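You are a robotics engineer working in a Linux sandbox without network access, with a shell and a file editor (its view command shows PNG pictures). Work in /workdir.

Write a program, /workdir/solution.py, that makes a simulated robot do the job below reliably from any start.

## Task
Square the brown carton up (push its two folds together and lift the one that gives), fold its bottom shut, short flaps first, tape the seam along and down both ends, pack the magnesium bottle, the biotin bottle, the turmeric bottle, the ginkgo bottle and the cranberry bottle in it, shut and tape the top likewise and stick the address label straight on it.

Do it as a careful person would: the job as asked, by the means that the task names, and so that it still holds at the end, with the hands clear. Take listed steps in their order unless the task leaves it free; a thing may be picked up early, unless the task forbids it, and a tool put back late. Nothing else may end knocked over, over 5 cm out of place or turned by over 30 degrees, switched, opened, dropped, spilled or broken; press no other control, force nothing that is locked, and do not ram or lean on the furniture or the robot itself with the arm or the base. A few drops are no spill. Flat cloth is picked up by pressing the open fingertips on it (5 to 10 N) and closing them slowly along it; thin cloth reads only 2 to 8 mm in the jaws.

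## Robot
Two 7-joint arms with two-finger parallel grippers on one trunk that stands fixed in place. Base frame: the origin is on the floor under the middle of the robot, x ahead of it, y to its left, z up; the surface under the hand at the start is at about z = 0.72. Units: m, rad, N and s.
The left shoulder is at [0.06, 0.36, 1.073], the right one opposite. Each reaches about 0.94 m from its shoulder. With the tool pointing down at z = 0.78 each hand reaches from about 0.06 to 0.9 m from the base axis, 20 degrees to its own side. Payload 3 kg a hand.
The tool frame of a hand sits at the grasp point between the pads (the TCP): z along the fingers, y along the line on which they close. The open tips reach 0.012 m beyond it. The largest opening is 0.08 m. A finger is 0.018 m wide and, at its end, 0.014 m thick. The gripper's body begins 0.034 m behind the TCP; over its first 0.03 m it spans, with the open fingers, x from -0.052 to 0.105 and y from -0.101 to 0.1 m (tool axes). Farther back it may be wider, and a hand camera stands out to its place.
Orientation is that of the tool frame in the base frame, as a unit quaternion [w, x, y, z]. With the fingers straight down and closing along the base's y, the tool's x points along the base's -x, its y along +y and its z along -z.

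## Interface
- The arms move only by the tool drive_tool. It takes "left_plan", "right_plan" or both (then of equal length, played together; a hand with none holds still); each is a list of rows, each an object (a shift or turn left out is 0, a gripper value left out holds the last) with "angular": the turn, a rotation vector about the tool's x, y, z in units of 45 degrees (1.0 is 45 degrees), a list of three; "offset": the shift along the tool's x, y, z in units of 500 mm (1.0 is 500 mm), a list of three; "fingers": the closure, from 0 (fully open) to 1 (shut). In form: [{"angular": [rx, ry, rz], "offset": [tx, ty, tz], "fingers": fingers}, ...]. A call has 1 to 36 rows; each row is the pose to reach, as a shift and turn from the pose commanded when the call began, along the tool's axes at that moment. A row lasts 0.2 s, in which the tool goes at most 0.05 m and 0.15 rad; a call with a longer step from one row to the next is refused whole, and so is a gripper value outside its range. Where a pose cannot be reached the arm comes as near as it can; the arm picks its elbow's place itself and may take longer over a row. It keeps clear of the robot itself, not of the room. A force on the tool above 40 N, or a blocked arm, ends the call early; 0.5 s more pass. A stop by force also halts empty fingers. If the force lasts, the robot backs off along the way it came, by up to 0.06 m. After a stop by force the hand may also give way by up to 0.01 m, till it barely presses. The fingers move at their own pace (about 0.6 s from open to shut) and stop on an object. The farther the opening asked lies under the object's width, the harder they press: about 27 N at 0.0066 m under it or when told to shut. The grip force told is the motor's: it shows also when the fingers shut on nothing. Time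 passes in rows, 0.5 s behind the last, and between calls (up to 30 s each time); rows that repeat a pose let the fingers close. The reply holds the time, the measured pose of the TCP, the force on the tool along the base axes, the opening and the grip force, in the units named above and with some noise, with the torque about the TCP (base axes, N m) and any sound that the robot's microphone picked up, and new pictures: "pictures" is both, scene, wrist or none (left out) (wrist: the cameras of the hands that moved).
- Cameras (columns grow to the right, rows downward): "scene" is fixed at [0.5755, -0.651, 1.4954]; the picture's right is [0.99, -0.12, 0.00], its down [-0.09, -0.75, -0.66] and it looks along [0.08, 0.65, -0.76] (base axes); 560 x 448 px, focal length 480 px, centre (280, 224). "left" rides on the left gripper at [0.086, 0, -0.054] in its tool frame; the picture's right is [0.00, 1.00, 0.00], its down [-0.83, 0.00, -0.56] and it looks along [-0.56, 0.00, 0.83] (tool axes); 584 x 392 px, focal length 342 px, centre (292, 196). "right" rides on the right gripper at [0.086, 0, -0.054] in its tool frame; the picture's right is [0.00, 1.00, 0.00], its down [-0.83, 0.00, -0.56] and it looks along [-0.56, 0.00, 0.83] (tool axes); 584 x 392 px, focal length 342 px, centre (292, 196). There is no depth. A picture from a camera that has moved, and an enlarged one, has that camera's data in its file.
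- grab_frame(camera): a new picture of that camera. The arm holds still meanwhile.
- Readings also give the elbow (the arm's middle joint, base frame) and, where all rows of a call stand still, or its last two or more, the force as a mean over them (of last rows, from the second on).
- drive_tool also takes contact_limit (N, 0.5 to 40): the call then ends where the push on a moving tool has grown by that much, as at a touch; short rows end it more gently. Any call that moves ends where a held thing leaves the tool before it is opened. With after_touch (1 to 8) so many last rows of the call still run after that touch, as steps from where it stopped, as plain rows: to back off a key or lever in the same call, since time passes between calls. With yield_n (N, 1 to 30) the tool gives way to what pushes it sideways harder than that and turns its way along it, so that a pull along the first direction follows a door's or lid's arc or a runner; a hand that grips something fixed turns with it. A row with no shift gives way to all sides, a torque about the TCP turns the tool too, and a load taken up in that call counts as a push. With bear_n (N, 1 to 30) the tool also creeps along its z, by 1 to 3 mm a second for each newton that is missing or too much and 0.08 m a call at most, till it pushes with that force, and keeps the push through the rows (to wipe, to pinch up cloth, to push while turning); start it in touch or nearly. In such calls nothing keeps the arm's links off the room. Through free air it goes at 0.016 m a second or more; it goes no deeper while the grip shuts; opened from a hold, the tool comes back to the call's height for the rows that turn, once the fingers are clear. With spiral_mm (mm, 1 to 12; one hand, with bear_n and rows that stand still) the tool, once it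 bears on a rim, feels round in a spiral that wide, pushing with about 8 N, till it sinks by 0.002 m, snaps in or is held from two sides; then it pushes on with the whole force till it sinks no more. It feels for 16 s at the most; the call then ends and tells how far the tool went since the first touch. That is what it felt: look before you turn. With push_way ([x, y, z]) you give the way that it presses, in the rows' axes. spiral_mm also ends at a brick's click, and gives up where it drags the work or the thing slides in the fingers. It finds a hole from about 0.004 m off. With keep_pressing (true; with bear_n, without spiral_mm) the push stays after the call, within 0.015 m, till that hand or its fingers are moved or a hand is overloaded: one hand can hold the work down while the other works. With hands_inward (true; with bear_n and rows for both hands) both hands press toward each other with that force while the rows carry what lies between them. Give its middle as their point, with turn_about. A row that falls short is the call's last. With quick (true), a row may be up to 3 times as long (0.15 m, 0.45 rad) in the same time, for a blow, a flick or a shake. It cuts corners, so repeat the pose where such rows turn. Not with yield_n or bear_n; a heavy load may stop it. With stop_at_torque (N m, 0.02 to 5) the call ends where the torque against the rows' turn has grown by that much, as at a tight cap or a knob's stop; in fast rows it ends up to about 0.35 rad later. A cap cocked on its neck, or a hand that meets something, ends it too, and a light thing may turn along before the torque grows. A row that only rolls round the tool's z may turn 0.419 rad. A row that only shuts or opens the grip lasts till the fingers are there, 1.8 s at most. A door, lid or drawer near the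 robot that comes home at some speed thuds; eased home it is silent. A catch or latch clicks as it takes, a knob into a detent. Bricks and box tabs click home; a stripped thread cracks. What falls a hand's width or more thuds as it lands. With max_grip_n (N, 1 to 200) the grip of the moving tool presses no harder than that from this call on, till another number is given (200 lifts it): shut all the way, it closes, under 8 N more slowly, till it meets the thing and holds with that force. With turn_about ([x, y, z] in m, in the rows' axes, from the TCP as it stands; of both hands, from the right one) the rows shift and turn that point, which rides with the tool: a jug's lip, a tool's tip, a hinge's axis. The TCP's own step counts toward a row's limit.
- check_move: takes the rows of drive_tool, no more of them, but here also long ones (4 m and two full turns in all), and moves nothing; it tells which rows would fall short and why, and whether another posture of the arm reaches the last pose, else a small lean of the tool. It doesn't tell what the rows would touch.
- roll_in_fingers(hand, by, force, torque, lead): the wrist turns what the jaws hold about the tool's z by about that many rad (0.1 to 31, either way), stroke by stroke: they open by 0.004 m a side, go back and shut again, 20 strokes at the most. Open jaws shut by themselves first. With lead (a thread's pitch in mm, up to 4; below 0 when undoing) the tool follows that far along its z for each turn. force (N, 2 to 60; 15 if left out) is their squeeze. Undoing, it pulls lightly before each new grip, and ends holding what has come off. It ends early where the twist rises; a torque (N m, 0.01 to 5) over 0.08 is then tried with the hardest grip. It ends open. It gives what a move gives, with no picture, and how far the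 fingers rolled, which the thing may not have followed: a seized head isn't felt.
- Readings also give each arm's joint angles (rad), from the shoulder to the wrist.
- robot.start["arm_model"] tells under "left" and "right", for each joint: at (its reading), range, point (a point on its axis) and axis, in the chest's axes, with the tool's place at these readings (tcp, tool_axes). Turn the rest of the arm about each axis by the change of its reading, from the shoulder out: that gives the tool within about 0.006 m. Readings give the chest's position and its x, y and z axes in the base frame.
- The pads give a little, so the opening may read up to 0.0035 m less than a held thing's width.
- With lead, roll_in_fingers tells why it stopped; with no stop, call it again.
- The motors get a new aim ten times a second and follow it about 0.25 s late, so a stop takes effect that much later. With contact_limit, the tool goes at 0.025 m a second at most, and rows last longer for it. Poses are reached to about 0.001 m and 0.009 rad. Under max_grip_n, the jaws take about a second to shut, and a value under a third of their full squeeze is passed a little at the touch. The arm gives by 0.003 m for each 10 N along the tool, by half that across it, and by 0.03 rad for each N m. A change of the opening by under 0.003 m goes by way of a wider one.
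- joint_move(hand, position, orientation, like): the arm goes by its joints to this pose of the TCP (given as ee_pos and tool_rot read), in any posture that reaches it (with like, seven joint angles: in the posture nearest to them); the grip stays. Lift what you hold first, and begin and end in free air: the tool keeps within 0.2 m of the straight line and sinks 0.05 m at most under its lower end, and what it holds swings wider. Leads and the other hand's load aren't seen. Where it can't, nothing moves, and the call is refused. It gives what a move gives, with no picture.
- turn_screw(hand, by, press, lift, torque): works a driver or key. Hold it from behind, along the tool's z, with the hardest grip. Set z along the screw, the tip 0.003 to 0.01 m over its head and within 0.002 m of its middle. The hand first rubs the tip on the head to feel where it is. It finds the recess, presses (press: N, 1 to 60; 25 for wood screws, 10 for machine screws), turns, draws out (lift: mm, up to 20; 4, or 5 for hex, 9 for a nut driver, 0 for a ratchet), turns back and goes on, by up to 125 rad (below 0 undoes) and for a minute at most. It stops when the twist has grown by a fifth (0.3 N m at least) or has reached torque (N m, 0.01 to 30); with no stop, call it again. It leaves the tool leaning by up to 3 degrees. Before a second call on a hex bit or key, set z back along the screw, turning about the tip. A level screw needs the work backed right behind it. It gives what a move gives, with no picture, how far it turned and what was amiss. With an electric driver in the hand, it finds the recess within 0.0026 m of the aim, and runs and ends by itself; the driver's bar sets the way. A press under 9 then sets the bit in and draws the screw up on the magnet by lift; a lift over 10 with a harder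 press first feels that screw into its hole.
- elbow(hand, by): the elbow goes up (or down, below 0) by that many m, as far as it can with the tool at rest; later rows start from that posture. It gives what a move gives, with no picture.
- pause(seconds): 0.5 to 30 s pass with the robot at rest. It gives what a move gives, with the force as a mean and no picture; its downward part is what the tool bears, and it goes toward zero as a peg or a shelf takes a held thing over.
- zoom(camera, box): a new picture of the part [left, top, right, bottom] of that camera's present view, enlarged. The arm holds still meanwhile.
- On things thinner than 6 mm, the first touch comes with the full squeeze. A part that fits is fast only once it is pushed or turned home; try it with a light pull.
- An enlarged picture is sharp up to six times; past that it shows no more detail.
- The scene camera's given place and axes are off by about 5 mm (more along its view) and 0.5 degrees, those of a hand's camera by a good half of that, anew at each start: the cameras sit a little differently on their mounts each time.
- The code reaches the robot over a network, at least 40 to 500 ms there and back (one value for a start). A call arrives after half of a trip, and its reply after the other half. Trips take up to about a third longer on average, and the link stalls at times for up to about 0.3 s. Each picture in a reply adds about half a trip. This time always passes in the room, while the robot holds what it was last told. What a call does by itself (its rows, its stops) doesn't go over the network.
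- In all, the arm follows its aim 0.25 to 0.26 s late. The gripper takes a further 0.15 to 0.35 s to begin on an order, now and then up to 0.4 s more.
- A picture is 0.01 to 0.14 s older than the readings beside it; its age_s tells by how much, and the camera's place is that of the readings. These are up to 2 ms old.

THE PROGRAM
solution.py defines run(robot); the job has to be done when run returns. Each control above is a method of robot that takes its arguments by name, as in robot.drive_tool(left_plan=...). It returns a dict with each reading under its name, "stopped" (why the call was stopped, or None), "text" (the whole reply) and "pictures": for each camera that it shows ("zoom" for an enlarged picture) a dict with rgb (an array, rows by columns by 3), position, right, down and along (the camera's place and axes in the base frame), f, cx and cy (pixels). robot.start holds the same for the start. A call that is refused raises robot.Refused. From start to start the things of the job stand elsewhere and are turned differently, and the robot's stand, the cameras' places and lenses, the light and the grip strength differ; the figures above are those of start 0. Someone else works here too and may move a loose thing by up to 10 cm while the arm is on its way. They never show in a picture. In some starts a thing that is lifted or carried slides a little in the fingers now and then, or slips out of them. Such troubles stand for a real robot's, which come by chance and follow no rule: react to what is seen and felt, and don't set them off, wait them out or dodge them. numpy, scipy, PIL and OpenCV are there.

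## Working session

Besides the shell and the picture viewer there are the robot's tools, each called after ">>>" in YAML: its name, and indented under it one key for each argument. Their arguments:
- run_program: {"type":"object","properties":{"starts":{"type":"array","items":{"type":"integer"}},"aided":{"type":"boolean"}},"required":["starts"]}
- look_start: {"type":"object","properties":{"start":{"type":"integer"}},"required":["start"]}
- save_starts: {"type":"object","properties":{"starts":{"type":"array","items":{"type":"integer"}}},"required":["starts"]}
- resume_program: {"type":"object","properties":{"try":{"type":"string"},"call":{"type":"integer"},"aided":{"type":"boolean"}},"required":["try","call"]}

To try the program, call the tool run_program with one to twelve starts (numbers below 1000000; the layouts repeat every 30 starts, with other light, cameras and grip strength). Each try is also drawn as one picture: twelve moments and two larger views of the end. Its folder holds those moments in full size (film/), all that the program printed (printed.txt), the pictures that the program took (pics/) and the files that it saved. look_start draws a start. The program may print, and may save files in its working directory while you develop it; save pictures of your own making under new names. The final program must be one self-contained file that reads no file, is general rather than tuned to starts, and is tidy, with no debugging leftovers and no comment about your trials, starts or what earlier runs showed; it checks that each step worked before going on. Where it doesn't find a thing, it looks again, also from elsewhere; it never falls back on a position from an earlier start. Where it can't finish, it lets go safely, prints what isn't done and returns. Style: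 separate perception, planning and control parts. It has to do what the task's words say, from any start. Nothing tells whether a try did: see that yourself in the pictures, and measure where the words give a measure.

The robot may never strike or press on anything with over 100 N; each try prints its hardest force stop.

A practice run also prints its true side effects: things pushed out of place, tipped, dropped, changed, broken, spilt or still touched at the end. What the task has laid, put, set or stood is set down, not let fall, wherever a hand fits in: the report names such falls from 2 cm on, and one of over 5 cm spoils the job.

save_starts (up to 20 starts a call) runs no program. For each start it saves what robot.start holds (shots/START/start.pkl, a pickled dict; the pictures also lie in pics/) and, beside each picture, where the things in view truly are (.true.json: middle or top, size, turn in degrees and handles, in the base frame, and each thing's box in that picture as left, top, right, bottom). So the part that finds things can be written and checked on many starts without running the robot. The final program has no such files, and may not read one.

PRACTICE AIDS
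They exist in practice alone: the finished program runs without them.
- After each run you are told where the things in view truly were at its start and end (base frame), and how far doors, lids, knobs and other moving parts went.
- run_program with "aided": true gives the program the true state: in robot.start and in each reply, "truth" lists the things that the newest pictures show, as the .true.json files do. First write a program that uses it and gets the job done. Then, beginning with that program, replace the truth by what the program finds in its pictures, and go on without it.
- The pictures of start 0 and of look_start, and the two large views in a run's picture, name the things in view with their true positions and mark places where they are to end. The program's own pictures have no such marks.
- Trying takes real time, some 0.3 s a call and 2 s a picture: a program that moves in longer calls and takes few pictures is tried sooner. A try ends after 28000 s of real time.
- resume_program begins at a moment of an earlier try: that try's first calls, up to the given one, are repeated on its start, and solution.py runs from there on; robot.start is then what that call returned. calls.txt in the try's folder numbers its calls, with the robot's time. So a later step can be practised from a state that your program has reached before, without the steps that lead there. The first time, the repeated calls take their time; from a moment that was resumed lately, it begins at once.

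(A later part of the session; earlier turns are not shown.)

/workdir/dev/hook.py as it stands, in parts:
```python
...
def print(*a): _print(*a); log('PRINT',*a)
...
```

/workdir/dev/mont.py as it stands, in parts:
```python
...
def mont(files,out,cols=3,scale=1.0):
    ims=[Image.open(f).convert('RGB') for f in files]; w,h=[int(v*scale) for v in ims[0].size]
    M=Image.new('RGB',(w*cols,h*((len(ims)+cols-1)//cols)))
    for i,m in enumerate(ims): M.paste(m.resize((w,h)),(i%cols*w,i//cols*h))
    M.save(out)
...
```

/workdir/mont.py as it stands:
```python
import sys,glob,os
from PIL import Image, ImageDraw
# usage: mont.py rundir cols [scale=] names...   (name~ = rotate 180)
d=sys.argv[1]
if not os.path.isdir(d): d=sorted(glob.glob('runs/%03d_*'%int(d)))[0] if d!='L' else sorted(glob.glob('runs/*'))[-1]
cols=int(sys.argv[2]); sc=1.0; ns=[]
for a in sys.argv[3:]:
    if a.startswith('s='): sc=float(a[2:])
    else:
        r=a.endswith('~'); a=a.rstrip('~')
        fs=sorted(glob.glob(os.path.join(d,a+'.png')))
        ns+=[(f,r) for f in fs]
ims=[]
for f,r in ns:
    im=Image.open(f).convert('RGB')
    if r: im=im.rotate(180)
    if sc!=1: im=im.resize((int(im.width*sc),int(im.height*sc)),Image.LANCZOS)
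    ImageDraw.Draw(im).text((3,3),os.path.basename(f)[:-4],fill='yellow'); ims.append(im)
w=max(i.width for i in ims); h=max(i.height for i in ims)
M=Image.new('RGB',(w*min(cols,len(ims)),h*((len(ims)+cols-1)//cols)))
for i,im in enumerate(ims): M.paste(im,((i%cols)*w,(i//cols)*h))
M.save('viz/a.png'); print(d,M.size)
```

```bash
cd /workdir; sed -n 330,572p dev/src/20_planning.py; sed -n 405,476p runs/092_start210/calls.txt | tr '\n' ';'; ls runs/092_start210 runs/092_start210/film;  ls runs/092_start210/pics | grep png | tr '\n' ' '
```

```text
# ------------------------------------------------------------------------------------------ taping
# In the frame of the lid's middle, seen in its plane of x and z.

def gun_pose(x, z, slant, yaw=0.0):
    """The roller at this point, the gun hanging straight down or slanted with its handle toward the robot."""
    R = turn(Z, yaw) @ turn(Y, -slant) @ np.column_stack([Z, X, Y])
    return Pose(vec(x, 0, z) - R @ ROLLER_IN_TOOL, R)


def way_to_hang(lid, station):
    """In the base frame: the gun is turned and tipped on its way to the station, its roller always low over the table."""
    return [Pose(vec(0.72, lid.p[1] - 0.28, TABLE + 0.085), pointing(90, 90)),
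            Pose(vec(station.p[0], lid.p[1] - 0.2, TABLE + 0.2), pointing(90, 40)), station]


class TapePoint(NamedTuple):
    """The roller's middle, the direction (from x toward z) in which the carton bears it, the gun's slant, the force."""
    x: float
    z: float
    bearing: float
    slant: float
    force: float

    @property
    def normal(self):
        return vec(cos(self.bearing), 0, sin(self.bearing))

    @property
    def give(self):
        """How far the arm yields there for each newton."""
        lever = np.linalg.norm(np.cross(gun_pose(0, 0, self.slant).p, self.normal))
        return 0.00025 + 0.022 * lever ** 2


def tape_path():
    """Up the far wall; round onto the seam; along the seam, clear of the ledge at its end, and down the near wall."""
    end, r, k, clear = LENGTH / 2 + CARD, ROLLER_RADIUS, 0.004, 0.006

    def corner(x, radius, bearings, slant, force):
        return [TapePoint(x + radius * cos(b), -k + radius * sin(b), b, slant, force) for b in bearings]

    up = [TapePoint(end + r, z, 0, 0, 5.5) for z in (-0.048, -0.048, -0.04, -0.03, -0.02, -0.011)]
    onto = (corner(end - k, r + k, (2, 20, 40, 60, 80), 0, 5.5)
            + [TapePoint(x, r, 90, 0, 7) for x in (0.098, 0.09, 0.075, 0.06, 0.045)])
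    along = ([TapePoint(x, r, 90, np.interp(-x, (-0.045, 0.09), (0, 70)), 7) for x in np.linspace(0.045, -0.1, 9)]
             + corner(k - end, r + k + clear, (110, 135, 160), 74, 0) + [TapePoint(-end - r - clear, -0.01, 180, 76, 0)]
             + [TapePoint(-end - r, z, 180, 76, 6) for z in (-0.01, -0.015, -0.022, -0.03, -0.04, -0.05)])
    return up, onto, along


# ------------------------------------------------------------------------------- bottles and label

# Places in the carton, in the order in which they are tried; five are enough unless a bottle has fallen in.
CORNERS = [(-0.05, -0.028), (-0.05, 0.029), (0.05, -0.029), (0.05, 0.029)]
PLACES_INSIDE = [(0.0, 0.0), *CORNERS, *((x, y) for x in (0.015, 0.05, -0.015, -0.05) for y in (0.0, 0.032, -0.032))]


def packing_hand(x):
    """The hand's turn and lean for a place so far along the carton, to keep clear of the standing short flaps."""
    return (-45, DOWN) if x == 0 else (0 if x > 0 else -180, turn(Y, -8) @ DOWN)


def packing_pose(bottle, carton, x, y):
    yaw, held = packing_hand(x)
    return (rim_frame(carton) @ Pose(vec(x, y, 0), turn(Z, yaw) @ held)).at_height(CARTON_FLOOR + bottle.height - 0.001)


def inside_viewpoints(carton):
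    rim = rim_frame(carton)
    return [looking(rim.point(vec(-0.07, aside, 0.27)), rim.point(-0.04 * Z)) for aside in (-0.045, 0.035)]


def cap_grip(bottle, place, R):
    return Pose(vec(place["x"], place["y"], place["floor"] + bottle.height - 0.001), R)


def reaching(place):
    """How the left hand is turned to take a bottle from above; for a far one it points outward, camera up."""
    dx, dy = vec(place["x"], place["y"]) - SHOULDER["left"]
    distance = np.hypot(dx, dy)
    if distance < 0.78:
        return DOWN
    return pointing(np.degrees(np.arctan2(dy, dx)), np.interp(distance, (0.78, 0.83, 0.87, 0.9, 0.94), (80, 68, 57, 46, 30)))


def packing_turn(place, yaw):
    """How much of its turn for the place in the carton the hand can make before it takes the bottle."""
    distance = np.linalg.norm(vec(place["x"], place["y"]) - SHOULDER["left"])
    return yaw if distance < 0.74 else max(yaw, -45)


RAISED_HEADING, RAISED_DIP = -105, 20

# The gripper's body, camera, wrist and half open fingers, each by two opposite corners in the tool's frame.
GRIPPER = np.array([((-0.034, -0.102, -0.11), (0.034, 0.102, -0.034)), ((0.0, -0.04, -0.1), (0.105, 0.04, -0.034)),
                    ((-0.052, -0.052, -0.3), (0.052, 0.052, -0.034)), ((-0.009, -0.042, -0.034), (0.009, 0.042, 0.012))])


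def cloud(shape):
    """Points scattered through the solids of a shape and under them: a hand that comes from above cannot be there."""
    random = np.random.default_rng(0)
    points = np.vstack([random.dirichlet(np.full(len(solid), 1.2 / len(solid)), 200) @ solid for solid in shape])
    return np.vstack([points, points - np.outer(random.random(len(points)) * (points[:, 2] - TABLE), Z)])


def clearance(hand, pose, points):
    """How far a gripper keeps from these points, from the table and from the end of its arm's stretch."""
    local = pose.local(points)[:, None]
    lowest = min(pose.point(block(*part.T))[:, 2].min() for part in GRIPPER)
    slack = STRETCH - np.linalg.norm(wrist_from_shoulder(hand, pose))
    return min(np.maximum(GRIPPER[:, 0] - local, local - GRIPPER[:, 1]).max(2).min(), lowest - TABLE + 0.004, slack)


def room(hand, pose, points):
    """The clearance of a hand that comes from above, if its wrist can turn so far."""
    turnable = -190 < wrist_turn(hand, pose.R) < 76 - 100 * max(pose.R[0, 2], 0)
    return clearance(hand, pose, points) if turnable else -1.0


def roomiest(hand, poses, points):
    """The hand's pose that keeps best clear of these points, if any does; the first of equals."""
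    best = max(poses, key=lambda pose: min(room(hand, pose, points), 0.008), default=None)
    return best if best and room(hand, best, points) > -0.002 else None


def lying_grips(bottle, place, by_cap):
    """Grips on a lying bottle, the plainest first. One on its cap has the camera on that side, to end on top."""
    leans = [(0, 90 + RAISED_DIP)] if by_cap else [(heading, dip) for dip in (90, 75, 105, 60, 45) for heading in (180, 0)]
    along = bottle.height / 2 - 0.007 if by_cap else -0.008
    middle = place_of(place, place["floor"] + bottle.width / 2)
    return [middle @ Pose(vec(along, 0, 0.001 + 0.0003 * abs(roll)), turn(X, roll) @ pointing(*lean))
            for roll in (0, 10, -10, 20, -20) for lean in leans]


def raising_grips(bottle, place, obstacles):
    """Where to take a lying bottle by its cap, and where the hand has stood it up, if there is room for both."""
    ends = [Pose(vec(x, y, TABLE + bottle.height - 0.007), pointing(RAISED_HEADING, RAISED_DIP))
            for y in (0.12, 0.15, 0.19) for x in (0.68, 0.65, 0.72, 0.62)]
    grip = roomiest("left", lying_grips(bottle, place, True), obstacles)
    end = grip and roomiest("left", ends, obstacles)
    return end and (grip, end)


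def shifting_grips(bottle, place, grip, obstacles):
    """How to lay a bottle, held by this grip, where it can be stood up or at least turned: its new state and grip."""
    def from_above(pose):
        return pose is not None and pose.R[2, 2] < -0.9

    yaws = sorted((-135, 180, 120, 60), key=lambda yaw: abs(wrap(yaw - place["yaw"]))) if from_above(grip) else [place["yaw"]]
    for yaw in yaws:
        for x, y in sorted(patch((0.63, 0.73), (0.04, 0.2), 0.03), key=lambda spot: np.hypot(*(spot - (0.67, 0.12)))):
            goal = {"stance": LYING, "x": x, "y": y, "yaw": yaw, "floor": TABLE}
            end = bottle.frame(goal) @ bottle.frame(place).inverse() @ grip
            if np.hypot(*(obstacles[:, :2] - (x, y)).T).min() < 0.055 or room("left", end, obstacles) < 0.002:
                continue
            if raising_grips(bottle, goal, obstacles):
                return goal, end
            if not from_above(grip) and from_above(roomiest("left", lying_grips(bottle, goal, False), obstacles)):
                return goal, end
    return None


def raising_way(grip, end, height):
    """Carry the lying bottle at this height, turn it the way that the wrist's last joint allows, and tip it upright."""
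    swing = wrist_turn("left", end.R) - wrist_turn("left", grip.R)
    over = Pose(vec(end.p[0], end.p[1], height), pointing(RAISED_HEADING, 90 + RAISED_DIP))
    turning = [over._replace(R=turn(Z, -k * swing) @ over.R) for k in np.linspace(1, 0, 5)]
    tipping = [Pose(end.p, pointing(RAISED_HEADING, dip)).at_height(max(height, end.p[2] + 0.012))
               for dip in (90 + RAISED_DIP - 20, RAISED_DIP)]
    return [grip.moved(0.01 * Z), grip.moved(0.3 * (end.p - grip.p)).at_height(height), *turning, *tipping]


def handle_grip(gun, along, heading, roll=0):
    """The hand over the lying gun's handle, so far along it."""
    middle = gun_frame(gun).point(vec(along, GUN_GRIP.p[1], 0))
    return Pose(middle, turn(Z, gun["yaw"]) @ turn(X, roll) @ pointing(heading, 90)).at_height(TABLE + GUN_GRIP.p[2])


def sliding_grips(gun, goal, obstacles):
    """Where the right hand takes the fallen gun, and where it has slid it to the goal, turning as far as its wrist can."""
    def swing(grip):
        turned = wrist_turn("right", grip.R)
        return turned - np.clip(turned - wrap(goal["yaw"] - gun["yaw"]), -180, 55)

    grips = [handle_grip(gun, -0.065, heading, roll) for roll in (0, 15, -15) for heading in (180, 0)]
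    grip = roomiest("right", sorted(grips, key=lambda pose: -round(abs(swing(pose)))), obstacles)
    return grip and (grip, place_of({**goal, "yaw": gun["yaw"] + swing(grip)}) @ place_of(gun).inverse() @ grip)


def gun_touch(gun, obstacles):
    """The right fingertips on the roll or the roller of a gun that lies too far off for a grip, the forearm clear too."""
    def forearm_room(pose):
        forearm = pose.point(-0.21 * Z) - np.outer(np.linspace(0, 0.4, 12), wrist_from_shoulder("right", pose))
        return min(np.linalg.norm(obstacles[:, None] - forearm, axis=2).min(), 0.11)

    def possible(pose):
        near_enough = np.hypot(*(pose.p[:2] - SHOULDER["right"])) < 0.9
        return near_enough and clearance("right", pose, obstacles) > 0 and forearm_room(pose) > 0.06

    roll, roller = (gun_frame(gun).point(vec(*part, 0)) for part in (GUN_ROLL, GUN_GRIP.point(ROLLER_IN_TOOL)[:2]))
    leans = [pointing(heading, dip) @ turn(Z, twist) for twist in (-45, -90) for dip in (60, 45, 75, 30)
             for heading in (30, 45, 60, 75) if dip <= heading + 30]
    touches = [tip_at(vec(x, y, TABLE + GUN_THICKNESS + 0.004), R, 0.0)
               for x, y, _ in (roll, roll - 0.028 * X, roller) for R in leans]
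    return max(filter(possible, touches), key=forearm_room, default=None)


def turning_over(grip):
    """The ways by which the gun, held by its handle's end, is lifted till it hangs, and laid down on its other side."""
    over, tip = vec(0.73, grip.p[1], TABLE + 0.33), vec(0.86, grip.p[1], TABLE + 0.015)
    lifting = [grip.moved(vec(0.03, 0, 0.17)), Pose(over, pointing(0, 90))]
    turning = [Pose(over, pointing(heading, dip)) for heading, dip in ((-60, 90), (-120, 90), (180, 90), (180, 125))]
    slopes = ((65, 125), (55, 125), (45, 125), (35, 120), (25, 110), (15, 100), (6, 90))
    return lifting, turning + [Pose(tip + 0.285 * vec(-cos(slope), 0, sin(slope)), pointing(180, dip)) for slope, dip in slopes]


def end_for_end(bottle, place):
    """The lying bottle with its band in the same place, and its cap at the other end."""
    x, y, _ = place_of(place).point(-0.18 * bottle.height * X)
    return {**place, "x": x, "y": y, "yaw": wrap(place["yaw"] + 180)}


def label_hand(dip):
    """Fingers pointing ahead and dipped, one above the other."""
    return axes(vec(cos(dip), 0, -sin(dip)), Y)


def label_pinch(label):
    """The pads close on the label's free end, in a plane through the line where it leaves the feeder."""
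    R = label_hand(32)
    bend = vec(0.038 - LABEL_LENGTH / 2, 0, 0)
    return place_of(label, label["z"]) @ Pose(bend - 0.034 * R[:, 2], R, 0.05)


def label_lay(slope, dip):
    """In the lid's frame: the label's far end rests on the lid and the label rises from there to the fingers."""
    R = label_hand(dip)
    return Pose(vec(0.05 - 0.075 * cos(slope), -0.03, 0.075 * sin(slope)) - 0.034 * R[:, 2], R)


LABEL_LAY = ((52, 32), (45, 34), (35, 37), (25, 40), (15, 44), (7, 48), (1, 48))
LABEL_PIN = tip_at(vec(0.035, -0.03, 0), pointing(0, 112), 0.0, 1)
405 696.6 s drive_tool;406 698.2 s drive_tool;407 701.3 s drive_tool;408 705.4 s joint_move;409 707.6 s drive_tool;410 707.6 s grab_frame;411 710.2 s joint_move;412 711.7 s drive_tool;413 711.8 s grab_frame;414 713.8 s drive_tool;415 715.3 s drive_tool;416 716.1 s drive_tool;417 716.8 s drive_tool;418 717.8 s drive_tool;419 719.4 s drive_tool;420 720.5 s drive_tool;421 720.5 s grab_frame;422 721.7 s drive_tool;423 727.8 s drive_tool;424 727.9 s grab_frame;425 728.9 s drive_tool;426 730.4 s pause;427 732.4 s drive_tool;428 733.2 s drive_tool;429 733.9 s drive_tool;430 734.7 s drive_tool;431 735.4 s drive_tool;432 736.2 s drive_tool;433 736.9 s drive_tool;434 737.7 s drive_tool;435 738.4 s drive_tool;436 739.4 s drive_tool;437 740.3 s drive_tool;438 741.1 s drive_tool;439 742.0 s drive_tool;440 742.8 s drive_tool;441 743.5 s drive_tool;442 744.5 s drive_tool;443 745.6 s drive_tool;444 746.4 s drive_tool;445 747.1 s drive_tool;446 747.9 s drive_tool;447 748.7 s drive_tool;448 749.6 s drive_tool;449 750.6 s drive_tool;450 751.3 s drive_tool;451 752.3 s drive_tool;452 753.0 s drive_tool;453 753.8 s drive_tool;454 754.7 s drive_tool;455 755.7 s drive_tool;456 761.8 s drive_tool;457 763.1 s drive_tool;458 765.3 s drive_tool;459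 766.5 s drive_tool;460 767.2 s drive_tool;461 768.0 s drive_tool;462 768.7 s drive_tool;463 769.5 s drive_tool;464 770.2 s drive_tool;465 771.2 s drive_tool;466 772.7 s drive_tool;467 780.3 s drive_tool;468 781.2 s drive_tool;469 782.8 s drive_tool;470 783.8 s drive_tool;471 785.1 s drive_tool;472 786.3 s drive_tool;473 787.8 s drive_tool;474 789.0 s drive_tool;475 791.0 s drive_tool;476 793.4 s joint_move;runs/092_start210:
calls.txt
film
film.png
pics
printed.txt
solution.py

runs/092_start210/film:
00_0s.png
01_35s.png
02_77s.png
03_112s.png
04_161s.png
05_236s.png
06_302s.png
07_416s.png
08_575s.png
09_712s.png
10_837s.png
11_976s.png
000_left.png 000_right.png 000_scene.png 002_left.png 003_right.png 005_left.png 006_right.png 009_left.png 014_left.png 015_right.png 021_left.png 037_left.png 038_right.png 042_right.png 051_right.png 062_left.png 063_right.png 077_left.png 078_right.png 111_left.png 112_right.png 133_right.png 142_left.png 143_right.png 160_left.png 161_right.png 177_left.png 178_right.png 193_left.png 194_right.png 210_left.png 211_right.png 219_right.png 222_right.png 231_right.png 234_right.png 309_left.png 310_right.png 316_left.png 317_right.png 335_left.png 336_right.png 351_left.png 352_right.png 362_left.png 363_right.png 366_left.png 371_right.png 380_left.png 385_right.png 391_left.png 397_right.png 405_left.png 410_right.png 417_left.png 422_right.png 430_left.png 431_right.png 459_right.png 463_right.png 471_right.png 474_right.png 531_left.png 532_right.png 535_left.png 536_right.png 539_left.png 540_right.png 543_left.png 544_right.png 547_left.png 548_right.png 552_left.png 553_right.png 556_left.png 557_right.png 560_left.png 561_right.png 564_left.png 565_right.png 568_left.png 569_right.png 572_left.png 573_right.png 577_left.png 578_right.png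 581_left.png 582_right.png 585_left.png 586_right.png 589_left.png 590_right.png 593_left.png 594_right.png 597_left.png 598_right.png 602_left.png 603_right.png 606_left.png 607_right.png 610_left.png 611_right.png 614_left.png 615_right.png 618_left.png 619_right.png 622_left.png 623_right.png 626_left.png 627_right.png 
```

```bash
cd /workdir; cat dev/src/10_things.py; grep -n "^def \|^class " dev/src/15_perception.py; sed -n '/^def find_gun(/,/^def find_label/p' dev/src/15_perception.py; cat dev/mont.py
```

```text
# =========================================================================== the things of the job
# A shape is a list of convex solids, each given by its corners; a state is a dict of named numbers.

TABLE = 0.72
LENGTH, WIDTH, WALL, FLAP, CARD = 0.21, 0.15, 0.111, 0.0757, 0.0034
SIDE_WALL, END_WALL = (WIDTH + CARD) / 2, (LENGTH + CARD) / 2
SHORT_DROP, SLOT = 0.004, 0.0035
FLAPS = ("right", "far", "left", "near")
LYING, UPSIDE_DOWN, ON_END, UPRIGHT = "lying", "upside down", "on end", "upright"


def new_carton(stance, x, y, yaw, corner=90.0, **flaps):
    """The state of the carton. Its flaps are those of the end being worked on: 0 is open, 90 shut."""
    return {"stance": stance, "x": x, "y": y, "yaw": yaw, "corner": corner, **dict.fromkeys(FLAPS, 0.0), **flaps}


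def place_of(thing, z=TABLE):
    return level(thing["x"], thing["y"], z, thing.get("yaw", 0.0))


def distance(thing, other):
    return np.hypot(thing["x"] - other["x"], thing["y"] - other["y"])


def carton_frame(carton):
    """The middle of the walls: x along the long ones, z toward the flaps being worked on."""
    corner = carton["corner"]
    if carton["stance"] == LYING:
        local = Pose(vec(0, -WIDTH / 2 * cos(corner), CARD + WIDTH / 2 * sin(corner)), axes(-X, -Y))
    elif carton["stance"] == ON_END:
        local = Pose((LENGTH / 2 + CARD) * Z, axes(-X, Z) @ turn(Z, 90 - corner))
    else:
        local = Pose((WALL / 2 + (FLAP if carton["stance"] == UPSIDE_DOWN else CARD / 2)) * Z, np.eye(3))
    return place_of(carton) @ local


def rim_frame(carton):
    """The middle of the hinges of the long flaps."""
    return carton_frame(carton) @ Pose(WALL / 2 * Z, np.eye(3))


def lid_frame(carton):
    """The middle of the outer face of the shut flaps."""
    return rim_frame(carton).moved(CARD / 2 * Z)


def carton_shape(carton):
    across = WIDTH * vec(cos(carton["corner"]), sin(carton["corner"]), 0)
    start = -(LENGTH * X + across) / 2
    other_end = 0.0 if carton["stance"] in (LYING, UPSIDE_DOWN) else 90.0
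    panels = []
    for name, edge in zip(FLAPS, (LENGTH * X, across, -LENGTH * X, -across)):
        along = unit(edge)
        out = vec(along[1], -along[0], 0)
        panels.append(box(start - WALL / 2 * Z, edge, CARD * out, WALL * Z))
        for up, angle in ((Z, carton[name]), (-Z, other_end)):
            hinge = start + SLOT * along + CARD / 2 * out + (WALL / 2 - SHORT_DROP * (name in ("far", "near"))) * up
            face = CARD * (out * cos(angle) + up * sin(angle))
            panels.append(box(hinge - face / 2, edge - 2 * SLOT * along, face, FLAP * (up * cos(angle) - out * sin(angle))))
        start = start + edge
    return list(carton_frame(carton).point(panels))


def standing_at(x, y, floor=TABLE):
    """The state of an upright bottle."""
    return {"stance": UPRIGHT, "x": x, "y": y, "yaw": 0.0, "floor": floor}


class Bottle(NamedTuple):
    name: str
    width: float
    height: float
    cap_width: float
    cap_colour: str
    band_colour: str

    def frame(self, state):
        """The middle of the bottle's foot, z toward the cap. The place of a lying one is its middle, x toward the cap."""
        if state["stance"] == LYING:
            return place_of(state, state["floor"] + self.width / 2) @ Pose(-self.height / 2 * X, turn(Y, 90))
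        return place_of(state, state["floor"])

    def shape(self, state):
        cap = drum(0, 0, self.cap_width / 2, self.height - 0.016, self.height)
        body = drum(0, 0, self.width / 2 - 0.0006, 0.002, self.height - 0.027)
        shoulder = drum(0, 0, 0.4 * self.width, 0.0, self.height - 0.021)
        return [self.frame(state).point(solid) for solid in (cap, np.vstack([body, shoulder]))]

    def coat(self):
        """Points of its surface with their normals, in its frame: on the band, beside the band and on the cap."""
        def side(width, heights):
            around = drum(0, 0, 1, 0, 0, 16)[:16]
            return np.vstack([np.hstack([around * width / 2 + z * Z, around]) for z in heights])

        top = np.hstack([drum(0, 0, 0.35 * self.cap_width, self.height, self.height, 6), np.tile(Z, (12, 1))])
        return (side(self.width, self.height * vec(0.24, 0.35, 0.47, 0.58)),
                side(self.width, self.height * vec(0.05, 0.14, 0.67, 0.72)),
                np.vstack([side(self.cap_width, self.height - vec(0.004, 0.011)), top]))


BOTTLES = (Bottle("magnesium", 0.048, 0.088, 0.040, "pale", "blue"),
           Bottle("biotin", 0.042, 0.076, 0.034, "pale", "pink"),
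           Bottle("turmeric", 0.048, 0.086, 0.040, "black", "orange"),
           Bottle("ginkgo", 0.045, 0.082, 0.0375, "green", "green"),
           Bottle("cranberry", 0.045, 0.084, 0.0375, "red", "red"))

# The tape gun lies on its side plate, x from the handle toward the roller; after a fall that plate may be on top.
GUN_HANDLE = block((-0.153, -0.024), (-0.027, -0.007), (0.014, 0.044))
GUN_ROLL, GUN_ROLL_RADIUS, GUN_HUB_RADIUS, GUN_HUB_TOP = vec(0.035, 0.010), 0.055, 0.037, 0.056
GUN_THICKNESS, GUN_PLATE = 0.058, block((-0.045, 0.06), (-0.045, 0.012), (0, 0.003))
GUN_GRIP = Pose(vec(-0.03, -0.017, 0.032), DOWN)


def gun_frame(gun):
    return place_of(gun, TABLE + GUN_THICKNESS) @ Pose(np.zeros(3), turn(X, 180)) if gun["overturned"] else place_of(gun)


def gun_shape(gun):
    """The red parts of the tape gun that its side plate does not cover."""
    handle, hub = GUN_HANDLE, drum(*GUN_ROLL, GUN_HUB_RADIUS, GUN_HUB_TOP - 0.002, GUN_HUB_TOP)
    if gun["overturned"]:
        handle = np.minimum(handle, (GUN_PLATE[:, 0].min(), 1, 1))
        hub = np.maximum(drum(*GUN_ROLL, GUN_HUB_RADIUS, 0.004, 0.006), (-1, GUN_PLATE[:, 1].max(), 0))
    return [gun_frame(gun).point(part) for part in (handle, hub)]


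LABEL_LENGTH, LABEL_WIDTH, LABEL_ON_FEEDER = 0.114, 0.076, TABLE + 0.075
FEEDER_YAWS = np.arange(-60, 61, 4)


def label_shape(label):
    sheet = block((-LABEL_LENGTH / 2, LABEL_LENGTH / 2), (-LABEL_WIDTH / 2, LABEL_WIDTH / 2), (0,))
    return [place_of(label, label["z"]).point(sheet)]


def feeder_shape(label):
    return [place_of(label).point(block((-0.04, 0.09), (-0.055, 0.055), (0, LABEL_ON_FEEDER - TABLE)))]


def hand_shape(pose):
    """The fingers and the body of a gripper."""
    parts = [block((-0.032, 0.032), (-0.102, 0.102), (-0.11, -0.036))]
    for side in (1, -1):
        pad = side * (pose.gap / 2 + vec(-0.002, 0.018))
        root = side * (pose.gap / 2 + vec(0.0, 0.05))
        parts.append(np.vstack([block((-0.011, 0.011), pad, (0.014,)), block((-0.016, 0.016), root, (-0.036,))]))
    return [pose.point(part) for part in parts]

8:def ramp(value, zero, one):
27:class Camera:
41:class View:
129:def fit(shape_of, guess, spread, views, colour, reaches=(10, 6, 4, 3, 3)):
160:def climb(shape_of, guess, steps, views, colour):
181:def ground_map(views, colour, z, nearer=0.0):
196:def patch(xs, ys, step=0.008):
202:def ring(radius, centre=(0, 0), count=12):
206:def scan(layers, yaws=(0,)):
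218:def best_place(scores, yaws=(0,)):
223:def peaks(scores, yaws, count):
235:def find_flat_carton(views):
244:def calibrate(cameras, carton, views):
257:def find_gun(views, overturned=False):
270:def find_fallen_gun(views):
274:def find_gun_pivot(view, hand):
289:def find_label(views, z, yaws, near=None):
305:def clarity(shape, views, shifts):
317:def likeness(bottle, state, views, shifts):
333:def standing_hopes(views, bottle, floor):
344:def lying_hopes(views, bottle, floor, yaws):
354:def find_bottle(views, bottle, floors, near=None):
378:def area_inside(views, carton, known):
391:def find_table_edge(views):
398:def bare_table(views):
403:def with_other_flaps(carton):
410:def track_carton(views, guesses):
433:def taped_share(views, points, facing, aside):
447:def bare_parts_of_seam(views, carton):
def find_gun(views, overturned=False):
    hub, handle = (ground_map(views, "red", TABLE + z) for z in (GUN_HUB_TOP, 0.04))
    yaws = np.arange(-180, 180, 5)
    disc, around = np.vstack([ring(0.012, GUN_ROLL, 4), ring(0.03, GUN_ROLL)]), ring(0.046, GUN_ROLL)
    bar = patch((-0.15, -0.035), (-0.018, -0.018))
    if overturned:
        bare = disc[:, 1] > GUN_PLATE[:, 1].max()
        disc, around, bar = (points * (1, -1) for points in (disc[bare], np.vstack([around, disc[~bare]]), bar[:-2]))
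    place, score = best_place(scan([(hub, disc, 0.5), (hub, around, -0.3), (handle, bar, 0.5)], yaws), yaws)
    gun, support = fit(gun_shape, {**place, "overturned": overturned}, PLACE, views, "red")
    return gun if score > 0.55 and support > (0.3 if overturned else 0.5) else None


def find_fallen_gun(views):
    return find_gun(views) or find_gun(views, overturned=True)


def find_gun_pivot(view, hand):
    """How the held tape gun is pivoted between the pads, from how wide its handle looks right under that hand's camera."""
    rows, middle = np.arange(10, 110, 10), int(view.centre[0])
    lines = cv2.blur(view.rgb, (1, 9))[rows]
    redness = (lines[..., 0] - lines[..., 1]) / (lines.sum(2) + 20)
    inner = np.median(redness[:, middle - 25:middle + 25], axis=1, keepdims=True)
    on_handle = redness > 0.45 * inner
    widths = np.argmin(on_handle[:, middle:], axis=1) + np.argmin(on_handle[:, middle - 1::-1], axis=1)
    if np.median(inner) < 0.1 or np.median(widths) < 50:
        return None
    rays = np.column_stack([0 * rows, rows - view.centre[1], np.full(len(rows), view.focal)])
    back, _, depth = hand.local(view.told.point(rays * np.ptp(GUN_HANDLE[:, 1]) / np.maximum(widths, 1)[:, None])).T
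    return np.degrees(np.median(np.arctan2(GUN_GRIP.p[2] - GUN_HANDLE[:, 2].max() - depth, back)))


def find_label(views, z, yaws, near=None):
import sys,glob
from PIL import Image
def mont(files,out,cols=3,scale=1.0):
    ims=[Image.open(f).convert('RGB') for f in files]; w,h=[int(v*scale) for v in ims[0].size]
    M=Image.new('RGB',(w*cols,h*((len(ims)+cols-1)//cols)))
    for i,m in enumerate(ims): M.paste(m.resize((w,h)),(i%cols*w,i//cols*h))
    M.save(out)
if __name__=='__main__': mont(sys.argv[4:],sys.argv[1],int(sys.argv[2]),float(sys.argv[3]))
```

```bash
cd /workdir; for s in 215 217; do cat runs/092_start$s/printed.txt; ls runs/092_start$s/pics | grep png | tail -22 | tr '\n' ' '; echo; tail -45 runs/092_start$s/calls.txt | tr '\n' ';'; echo; done; python3 - <<'E'
import glob,sys
sys.path.insert(0,'dev')
from mont import mont
fs=[]
for s in (215,217):
    p=sorted(glob.glob(f'runs/092_start{s}/pics/*_right.png'),key=lambda f:int(f.split('/')[-1].split('_')[0]))
    fs+= [p[-8],p[-7],p[-6],p[-5],p[-2],p[-1]]
print(fs)
mont(fs,'/tmp/a.png',3,0.9)
mont(['runs/092_start210/pics/%s.png'%n for n in ('459_right','463_right','471_right','474_right','531_left','532_right')],'/tmp/b.png',3,0.8)
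E
```

```text
Trying again: stopped in row 28 (right hand): the held thing left the tool; the commanded pose is now the measured one
Giving up: the tape gun is nowhere to be seen
Not done: shutting and taping the top; sticking the label on
364_right.png 370_left.png 375_right.png 384_left.png 389_right.png 396_left.png 401_right.png 409_left.png 410_right.png 438_right.png 441_right.png 450_right.png 462_left.png 463_right.png 466_right.png 468_right.png 471_right.png 473_right.png 475_right.png 477_right.png 479_right.png 481_right.png 
387 677.3 s joint_move;388 678.3 s drive_tool;389 678.3 s grab_frame;390 680.8 s joint_move;391 682.2 s drive_tool;392 682.2 s grab_frame;393 684.1 s drive_tool;394 685.6 s drive_tool;395 686.4 s drive_tool;396 687.1 s drive_tool;397 688.3 s drive_tool;398 689.8 s drive_tool;399 691.0 s drive_tool;400 691.0 s grab_frame;401 692.0 s drive_tool;402 698.1 s drive_tool;403 699.5 s drive_tool;404 700.7 s drive_tool;405 701.8 s drive_tool;406 703.0 s drive_tool;407 704.5 s drive_tool;408 705.9 s drive_tool;409 708.0 s drive_tool;410 711.2 s joint_move;411 712.7 s drive_tool;412 712.7 s grab_frame;413 712.8 s grab_frame;414 714.8 s drive_tool;415 717.5 s drive_tool;416 717.5 s grab_frame;417 719.7 s drive_tool;418 719.8 s grab_frame;419 722.1 s drive_tool;420 722.1 s grab_frame;421 724.5 s drive_tool;422 724.5 s grab_frame;423 727.4 s drive_tool;424 727.5 s grab_frame;425 729.6 s drive_tool;426 729.7 s grab_frame;427 732.3 s drive_tool;428 732.4 s grab_frame;429 734.6 s drive_tool;430 734.6 s grab_frame;431 735.9 s drive_tool;
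Trying again: stopped in row 29 (right hand): the held thing left the tool; the commanded pose is now the measured one
Trying again: the right hand does not reach its goal
While backing off: the right hand does not reach its goal
Giving up: the tape gun is nowhere to be seen
Not done: shutting and taping the bottom; packing the magnesium bottle; packing the biotin bottle; packing the turmeric bottle; packing the ginkgo bottle; packing the cranberry bottle; shutting and taping the top; sticking the label on
170_left.png 171_right.png 179_right.png 182_right.png 190_right.png 204_left.png 205_right.png 209_right.png 211_right.png 213_right.png 215_right.png 217_right.png 226_left.png 227_right.png 230_right.png 232_right.png 234_right.png 236_right.png 239_right.png 241_right.png 243_right.png 245_right.png 
165 295.9 s drive_tool;166 297.4 s drive_tool;167 299.6 s drive_tool;168 302.9 s joint_move;169 304.4 s drive_tool;170 304.5 s grab_frame;171 304.6 s grab_frame;172 309.3 s drive_tool;173 311.5 s drive_tool;174 311.6 s grab_frame;175 313.8 s drive_tool;176 313.8 s grab_frame;177 316.2 s drive_tool;178 316.2 s grab_frame;179 318.6 s drive_tool;180 318.7 s grab_frame;181 321.0 s drive_tool;182 321.1 s grab_frame;183 323.7 s drive_tool;184 324.5 s drive_tool;185 325.7 s drive_tool;186 328.3 s drive_tool;187 329.9 s drive_tool;188 332.0 s joint_move;189 333.0 s drive_tool;190 333.1 s grab_frame;191 333.2 s grab_frame;192 335.2 s drive_tool;193 337.6 s drive_tool;194 337.6 s grab_frame;195 340.0 s drive_tool;196 340.1 s grab_frame;197 342.4 s drive_tool;198 342.5 s grab_frame;199 344.7 s drive_tool;200 344.8 s grab_frame;201 347.5 s drive_tool;202 347.6 s grab_frame;203 349.8 s drive_tool;204 349.9 s grab_frame;205 352.5 s drive_tool;206 352.5 s grab_frame;207 354.7 s drive_tool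;208 354.8 s grab_frame;209 356.2 s drive_tool;
['runs/092_start215/pics/466_right.png', 'runs/092_start215/pics/468_right.png', 'runs/092_start215/pics/471_right.png', 'runs/092_start215/pics/473_right.png', 'runs/092_start215/pics/479_right.png', 'runs/092_start215/pics/481_right.png', 'runs/092_start217/pics/230_right.png', 'runs/092_start217/pics/232_right.png', 'runs/092_start217/pics/234_right.png', 'runs/092_start217/pics/236_right.png', 'runs/092_start217/pics/243_right.png', 'runs/092_start217/pics/245_right.png']
```

View /tmp/a.png

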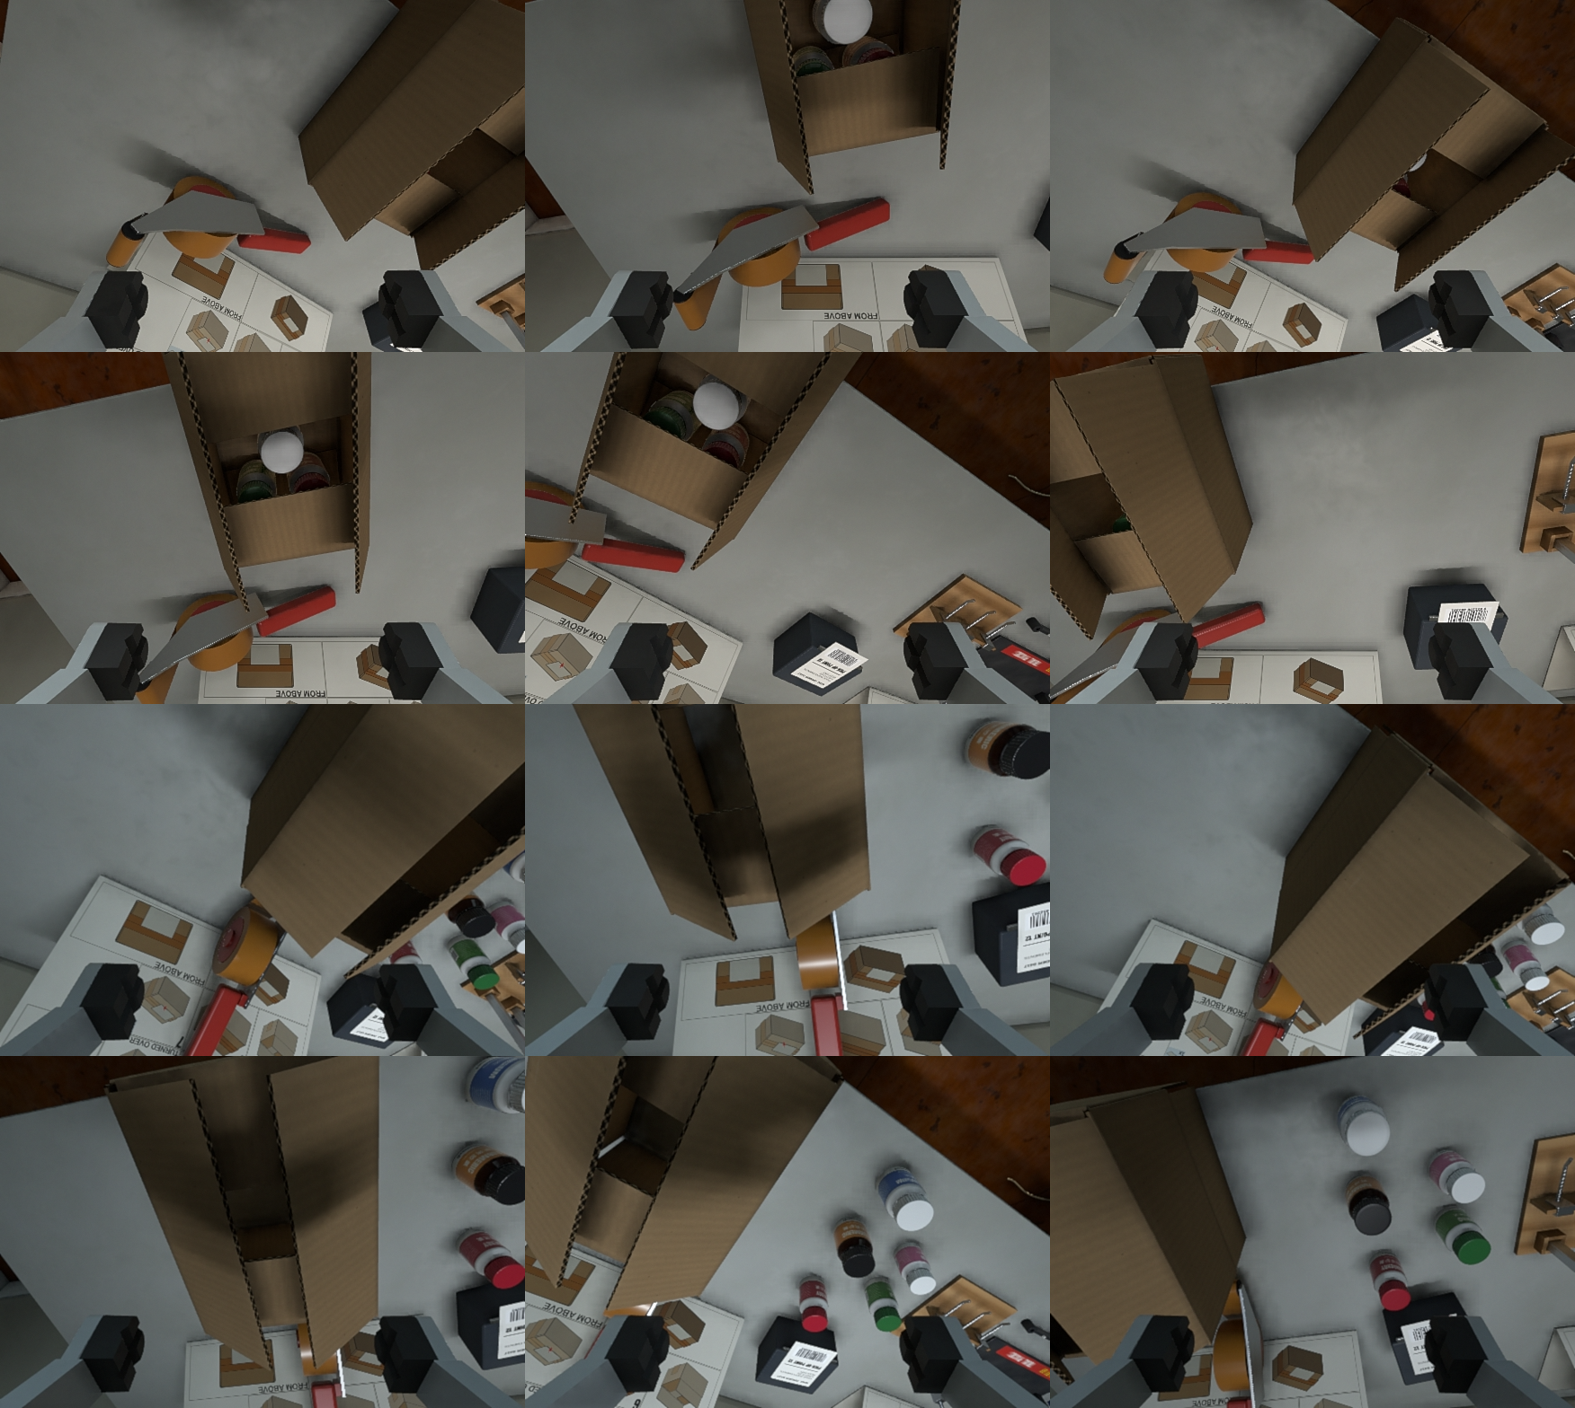

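View /tmp/b.png

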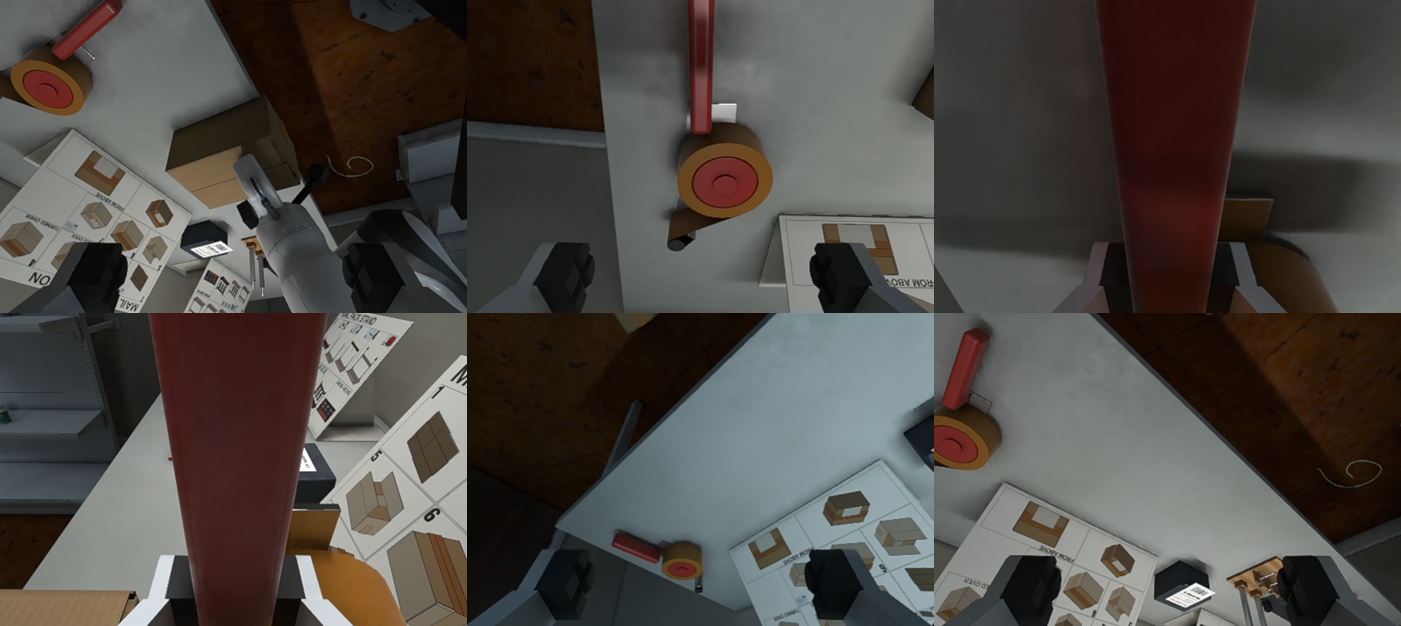

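```bash
cd /workdir; cat dev/mkstate.py; cat mk.sh; cat dev/hook*.py 2>/dev/null | head -90; ls dev
```

```text
# mkstate.py run n "python statements on s": a state file for resuming a final-form run
import sys,pickle,glob,json
from collections import Counter
exec(open('/workdir/dev/rk.py').read())
exec(open('/workdir/dev/src/30_control.py').read()); exec(open('/workdir/dev/src/40_job.py').read())
run,n=sys.argv[1],int(sys.argv[2])
Arms.__init__=lambda s,r:None
s=Job(None); P=[p for p in pics(run) if not p.startswith('000')]
for h in HANDS: _cams[run,h]=s.cameras[h]
it=iter(P); s.views_from=lambda **k:[loadp(run,next(it)) for h in k]
s.survey(); del s.views_from
exec(sys.argv[3])
H=open('/workdir/dev/hook.py').read(); exec(H[H.index('def _plain'):H.index('def _rich')])
pickle.dump({k:_plain(v) for k,v in s.__dict__.items() if k!='arms'},open('/workdir/runs/%s/state%d.pkl'%(run,n),'wb'))
print(s.table_edge,s.gun,s.label,s.bottles)
#!/bin/bash
# mk.sh final | mk.sh "{cfg}"
cd /workdir
if [ "$1" = final ]; then cat dev/src/*.py > solution.py
else (cat dev/src/*.py; echo "_CFG=${1:-dict()}"; cat dev/hook.py; [ -n "$2" ] && cat $2) > solution.py; fi
python3 -m pyflakes solution.py 2>/dev/null | head; python3 -m py_compile solution.py; wc -l solution.py

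# ---- dev hook
import pickle as _pk, os as _os, time as _time, traceback as _tb, json as _json
from PIL import Image as _Im
_L=open('log.txt','w')
_print=print
def log(*a): _print(*a,file=_L,flush=True)
def print(*a): _print(*a); log('PRINT',*a)
np.set_printoptions(precision=3,suppress=True,linewidth=200)
class _Rob:
    def __init__(s,r): s._r=r; s.n=0; s.start=r.start; s.Refused=r.Refused; s.truth={}; s.t=0; s.C=open('trace.txt','w')
    def __getattr__(s,k):
        f=getattr(s._r,k)
        def g(**kw):
            fr=[x for x in _tb.extract_stack() if x.name in Job.__dict__ or x.name in Roller.__dict__]
            where='%s:%d'%(fr[-1].name,fr[-1].lineno) if fr else ''
            try: r=f(**kw)
            except s.Refused as e: log('REFUSED',where,str(e)[:200]); raise
            s.n+=1; s.t=r.get('time_s',s.t)
            if r.get('truth'): s.truth={t['name']:t for t in r['truth']}
            if 'left_ee_pos' in r:
                ex=[l for l in r['text'].split('\n') if not l.startswith(('left_','right_','time_s','chest','stops so far','left joints','right joints','pictures'))]
                print_=lambda *a:_print(*a,file=s.C,flush=True)
                print_(s.n,'%.0f'%s.t,k[:5],where,*['%s %s F%s T%.2f g%.4f/%.0f q%s'%(h[0].upper(),np.round(r[h+'_ee_pos'],4),np.round(r[h+'_wrist_force'],1),np.linalg.norm(r[h+'_ft_torque']),r[h+'_finger_gap'],r[h+'_grasp_force'],np.round(r[h+'_joint angles'],1)) for h in HANDS if h+'_plan' in kw or kw.get('hand')==h or k=='pause'],'|',' '.join(ex)[:260])
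                ex=[l for l in ex if 'as much as was asked' not in l and l not in('heard: rip','heard: rip, rip')]
                if ex and k=='drive_tool': log('  TEXT',s.n,where,' '.join(ex)[:260])
            return r
        return g
def _fmt(c): return ' '.join('%s=%s'%(k,v if isinstance(v,(str,bool)) else '%.3f'%v if k in 'xyz' else '%.0f'%v) for k,v in c.items()) if c else str(c)
_view=Job.view
def _v(s,hand):
    v=_view(s,hand); r=s.arms.robot; _Im.fromarray(v.rgb.astype(np.uint8)).save('v%03d.png'%r.n)
    _pk.dump(dict(told=tuple(v.told),f=v.focal,c=v.centre,hand=hand,grey=v.camera.grey,mount=v.camera.mount,hands={h:tuple(s.arms.pose(h).opened(s.arms.gap(h))) for h in HANDS},truth=r.truth,carton=s.carton,expected=s.expected),open('v%03d.pkl'%r.n,'wb'))
    return v
Job.view=_v
_tc=track_carton
def track_carton(views,guesses):
    c,sup=_tc(views,guesses); T=_R.truth
    tr=' '.join(sorted('%s=%.0f'%(''.join(w[0] for w in n.split()[2:]),t['now']) for n,t in T.items() if 'now' in t and abs(t['now'])>2.5 and 'carton' in n))
    k=T.get('brown carton'); e=''
    if k and c:
        F=carton_frame(c); d=min((F.point(vec(s*WIDTH/2*cos(c['corner']),s*(WIDTH/2*sin(c['corner'])+CARD/2),0))-k['centre'] for s in (1,-1)),key=np.linalg.norm); e='err %s %.0f'%((d*1000).round(0),wrap(c['yaw']-k['yaw'],90))
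    log('  see',_R.n,_fmt(c).replace('stance=',''),'sup %.2f'%sup,e,tr); return c,sup
def _wrap(name,tn):
    f=globals()[name]
    def g(views,*a,**k):
        r=f(views,*a,**k); t=_R.truth.get(tn(*a)); log('  '+name,_R.n,tn(*a),_fmt(r),'err %s'%((vec(r['x'],r['y'])-t['centre'][:2])*1000).round(0) +(' tilt %.0f'%t['tilt'] if t.get('tilt',0)>20 else '') if r and t else t and (t['centre'],t.get('tilt')) or ''); return r
    globals()[name]=g
_wrap('find_gun',lambda *a:'red tape gun'); _wrap('find_bottle',lambda b,*a:b.name+' bottle'); _wrap('find_label',lambda *a:'address label')
_ns=Job.next_step
def _plain(o):
    if isinstance(o,Pose): return ('POSE',)+tuple(o)
    if isinstance(o,Camera): return ('CAM',o.__dict__)
    if isinstance(o,Bottle): return ('BOT',o.name)
    if isinstance(o,set): return {b for b in o if isinstance(b,str)}
    if isinstance(o,dict): return {(('BOT',k.name) if isinstance(k,Bottle) else k):_plain(v) for k,v in o.items()}
    return o
def _rich(o):
    if isinstance(o,tuple) and o and isinstance(o[0],str):
        if o[0]=='POSE': return Pose(*o[1:])
        if o[0]=='CAM': c=Camera(o[1]['hand']); c.__dict__.update(o[1]); return c
        if o[0]=='BOT': return next(b for b in BOTTLES if b.name==o[1])
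    if isinstance(o,dict): return {_rich(k):_rich(v) for k,v in o.items()}
    return o
def _n(s):
    st=_ns(s); r=s.arms.robot; nm=st and st.__name__
    log('STEP',nm,'call',r.n,'t=%.0f'%r.t,'wall %.0f'%(_time.time()-_T0))
    _pk.dump({k:_plain(v) for k,v in s.__dict__.items() if k!='arms'},open('state%d.pkl'%r.n,'wb'))
    if nm in _CFG.get('stop',[]) or max(s.tries.values(),default=0)>_CFG.get('maxtries',99) or s.tries.get('trouble',0)>_CFG.get('maxtrouble',99): raise SystemError
    return st
Job.next_step=_n
_ra=Roller.follow
def _r(s,path,trim):
    n=_R.n; trim=_ra(s,path,trim); log('  roll',n,_R.n-n,len(path),(trim*1000).round(0),'grip %.0f'%s.arms.reply['right_grasp_force']); return trim
Roller.follow=_r
_gs=find_gun_pivot
def find_gun_pivot(v,h):
    r=_gs(v,h); t=_R.truth.get('red tape gun'); log('  seat',_R.n,r and round(r,1),(h.local(t['centre'])*1000).round(1) if t else ''); return r
_ai=area_inside
def area_inside(v,c,k):
    r=_ai(v,c,k); log('  inside',_R.n,int(1e6*r),{n[:3]:t['centre'] for n,t in _R.truth.items() if 'bottle' in n}); return r
_ji=Job.__init__
def _i(s,r):
    global _J; _J=s; _ji(s,r); s.arms.rng=np.random.default_rng(int(1e4*abs(r.start['left_ee_pos'][0]+r.start['right_ee_pos'][1]))+_CFG.get('seed',0)); s.arms.fuse=None; s.arms.last=None; s.arms.made=Counter()
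Job.__init__=_i
_dr=Arms._drive
def _d(s,rows,opt):
    h=next((h for h in HANDS if _J.in_hand[h]),None); held=h and _J.in_hand[h]
    if held!=s.last:
        s.last=held; s.fuse=None
e1.py
e2.py
ed.py
final_091.py
geo.py
hook.py
kin.py
lib0.py
lint.py
lying_gt.pk
mkstate.py
mont.py
off.py
photo.py
pt.py
rk.py
src
src_bak1
src_bak10
src_bak11
src_bak2
src_bak3
src_bak4
src_bak5
src_bak6
src_bak7
src_bak8
src_bak9
t1.py
t2.py
t3.py
t_bot.py
t_prof.py
x_knock.py
x_raise.py
x_tape.py
```

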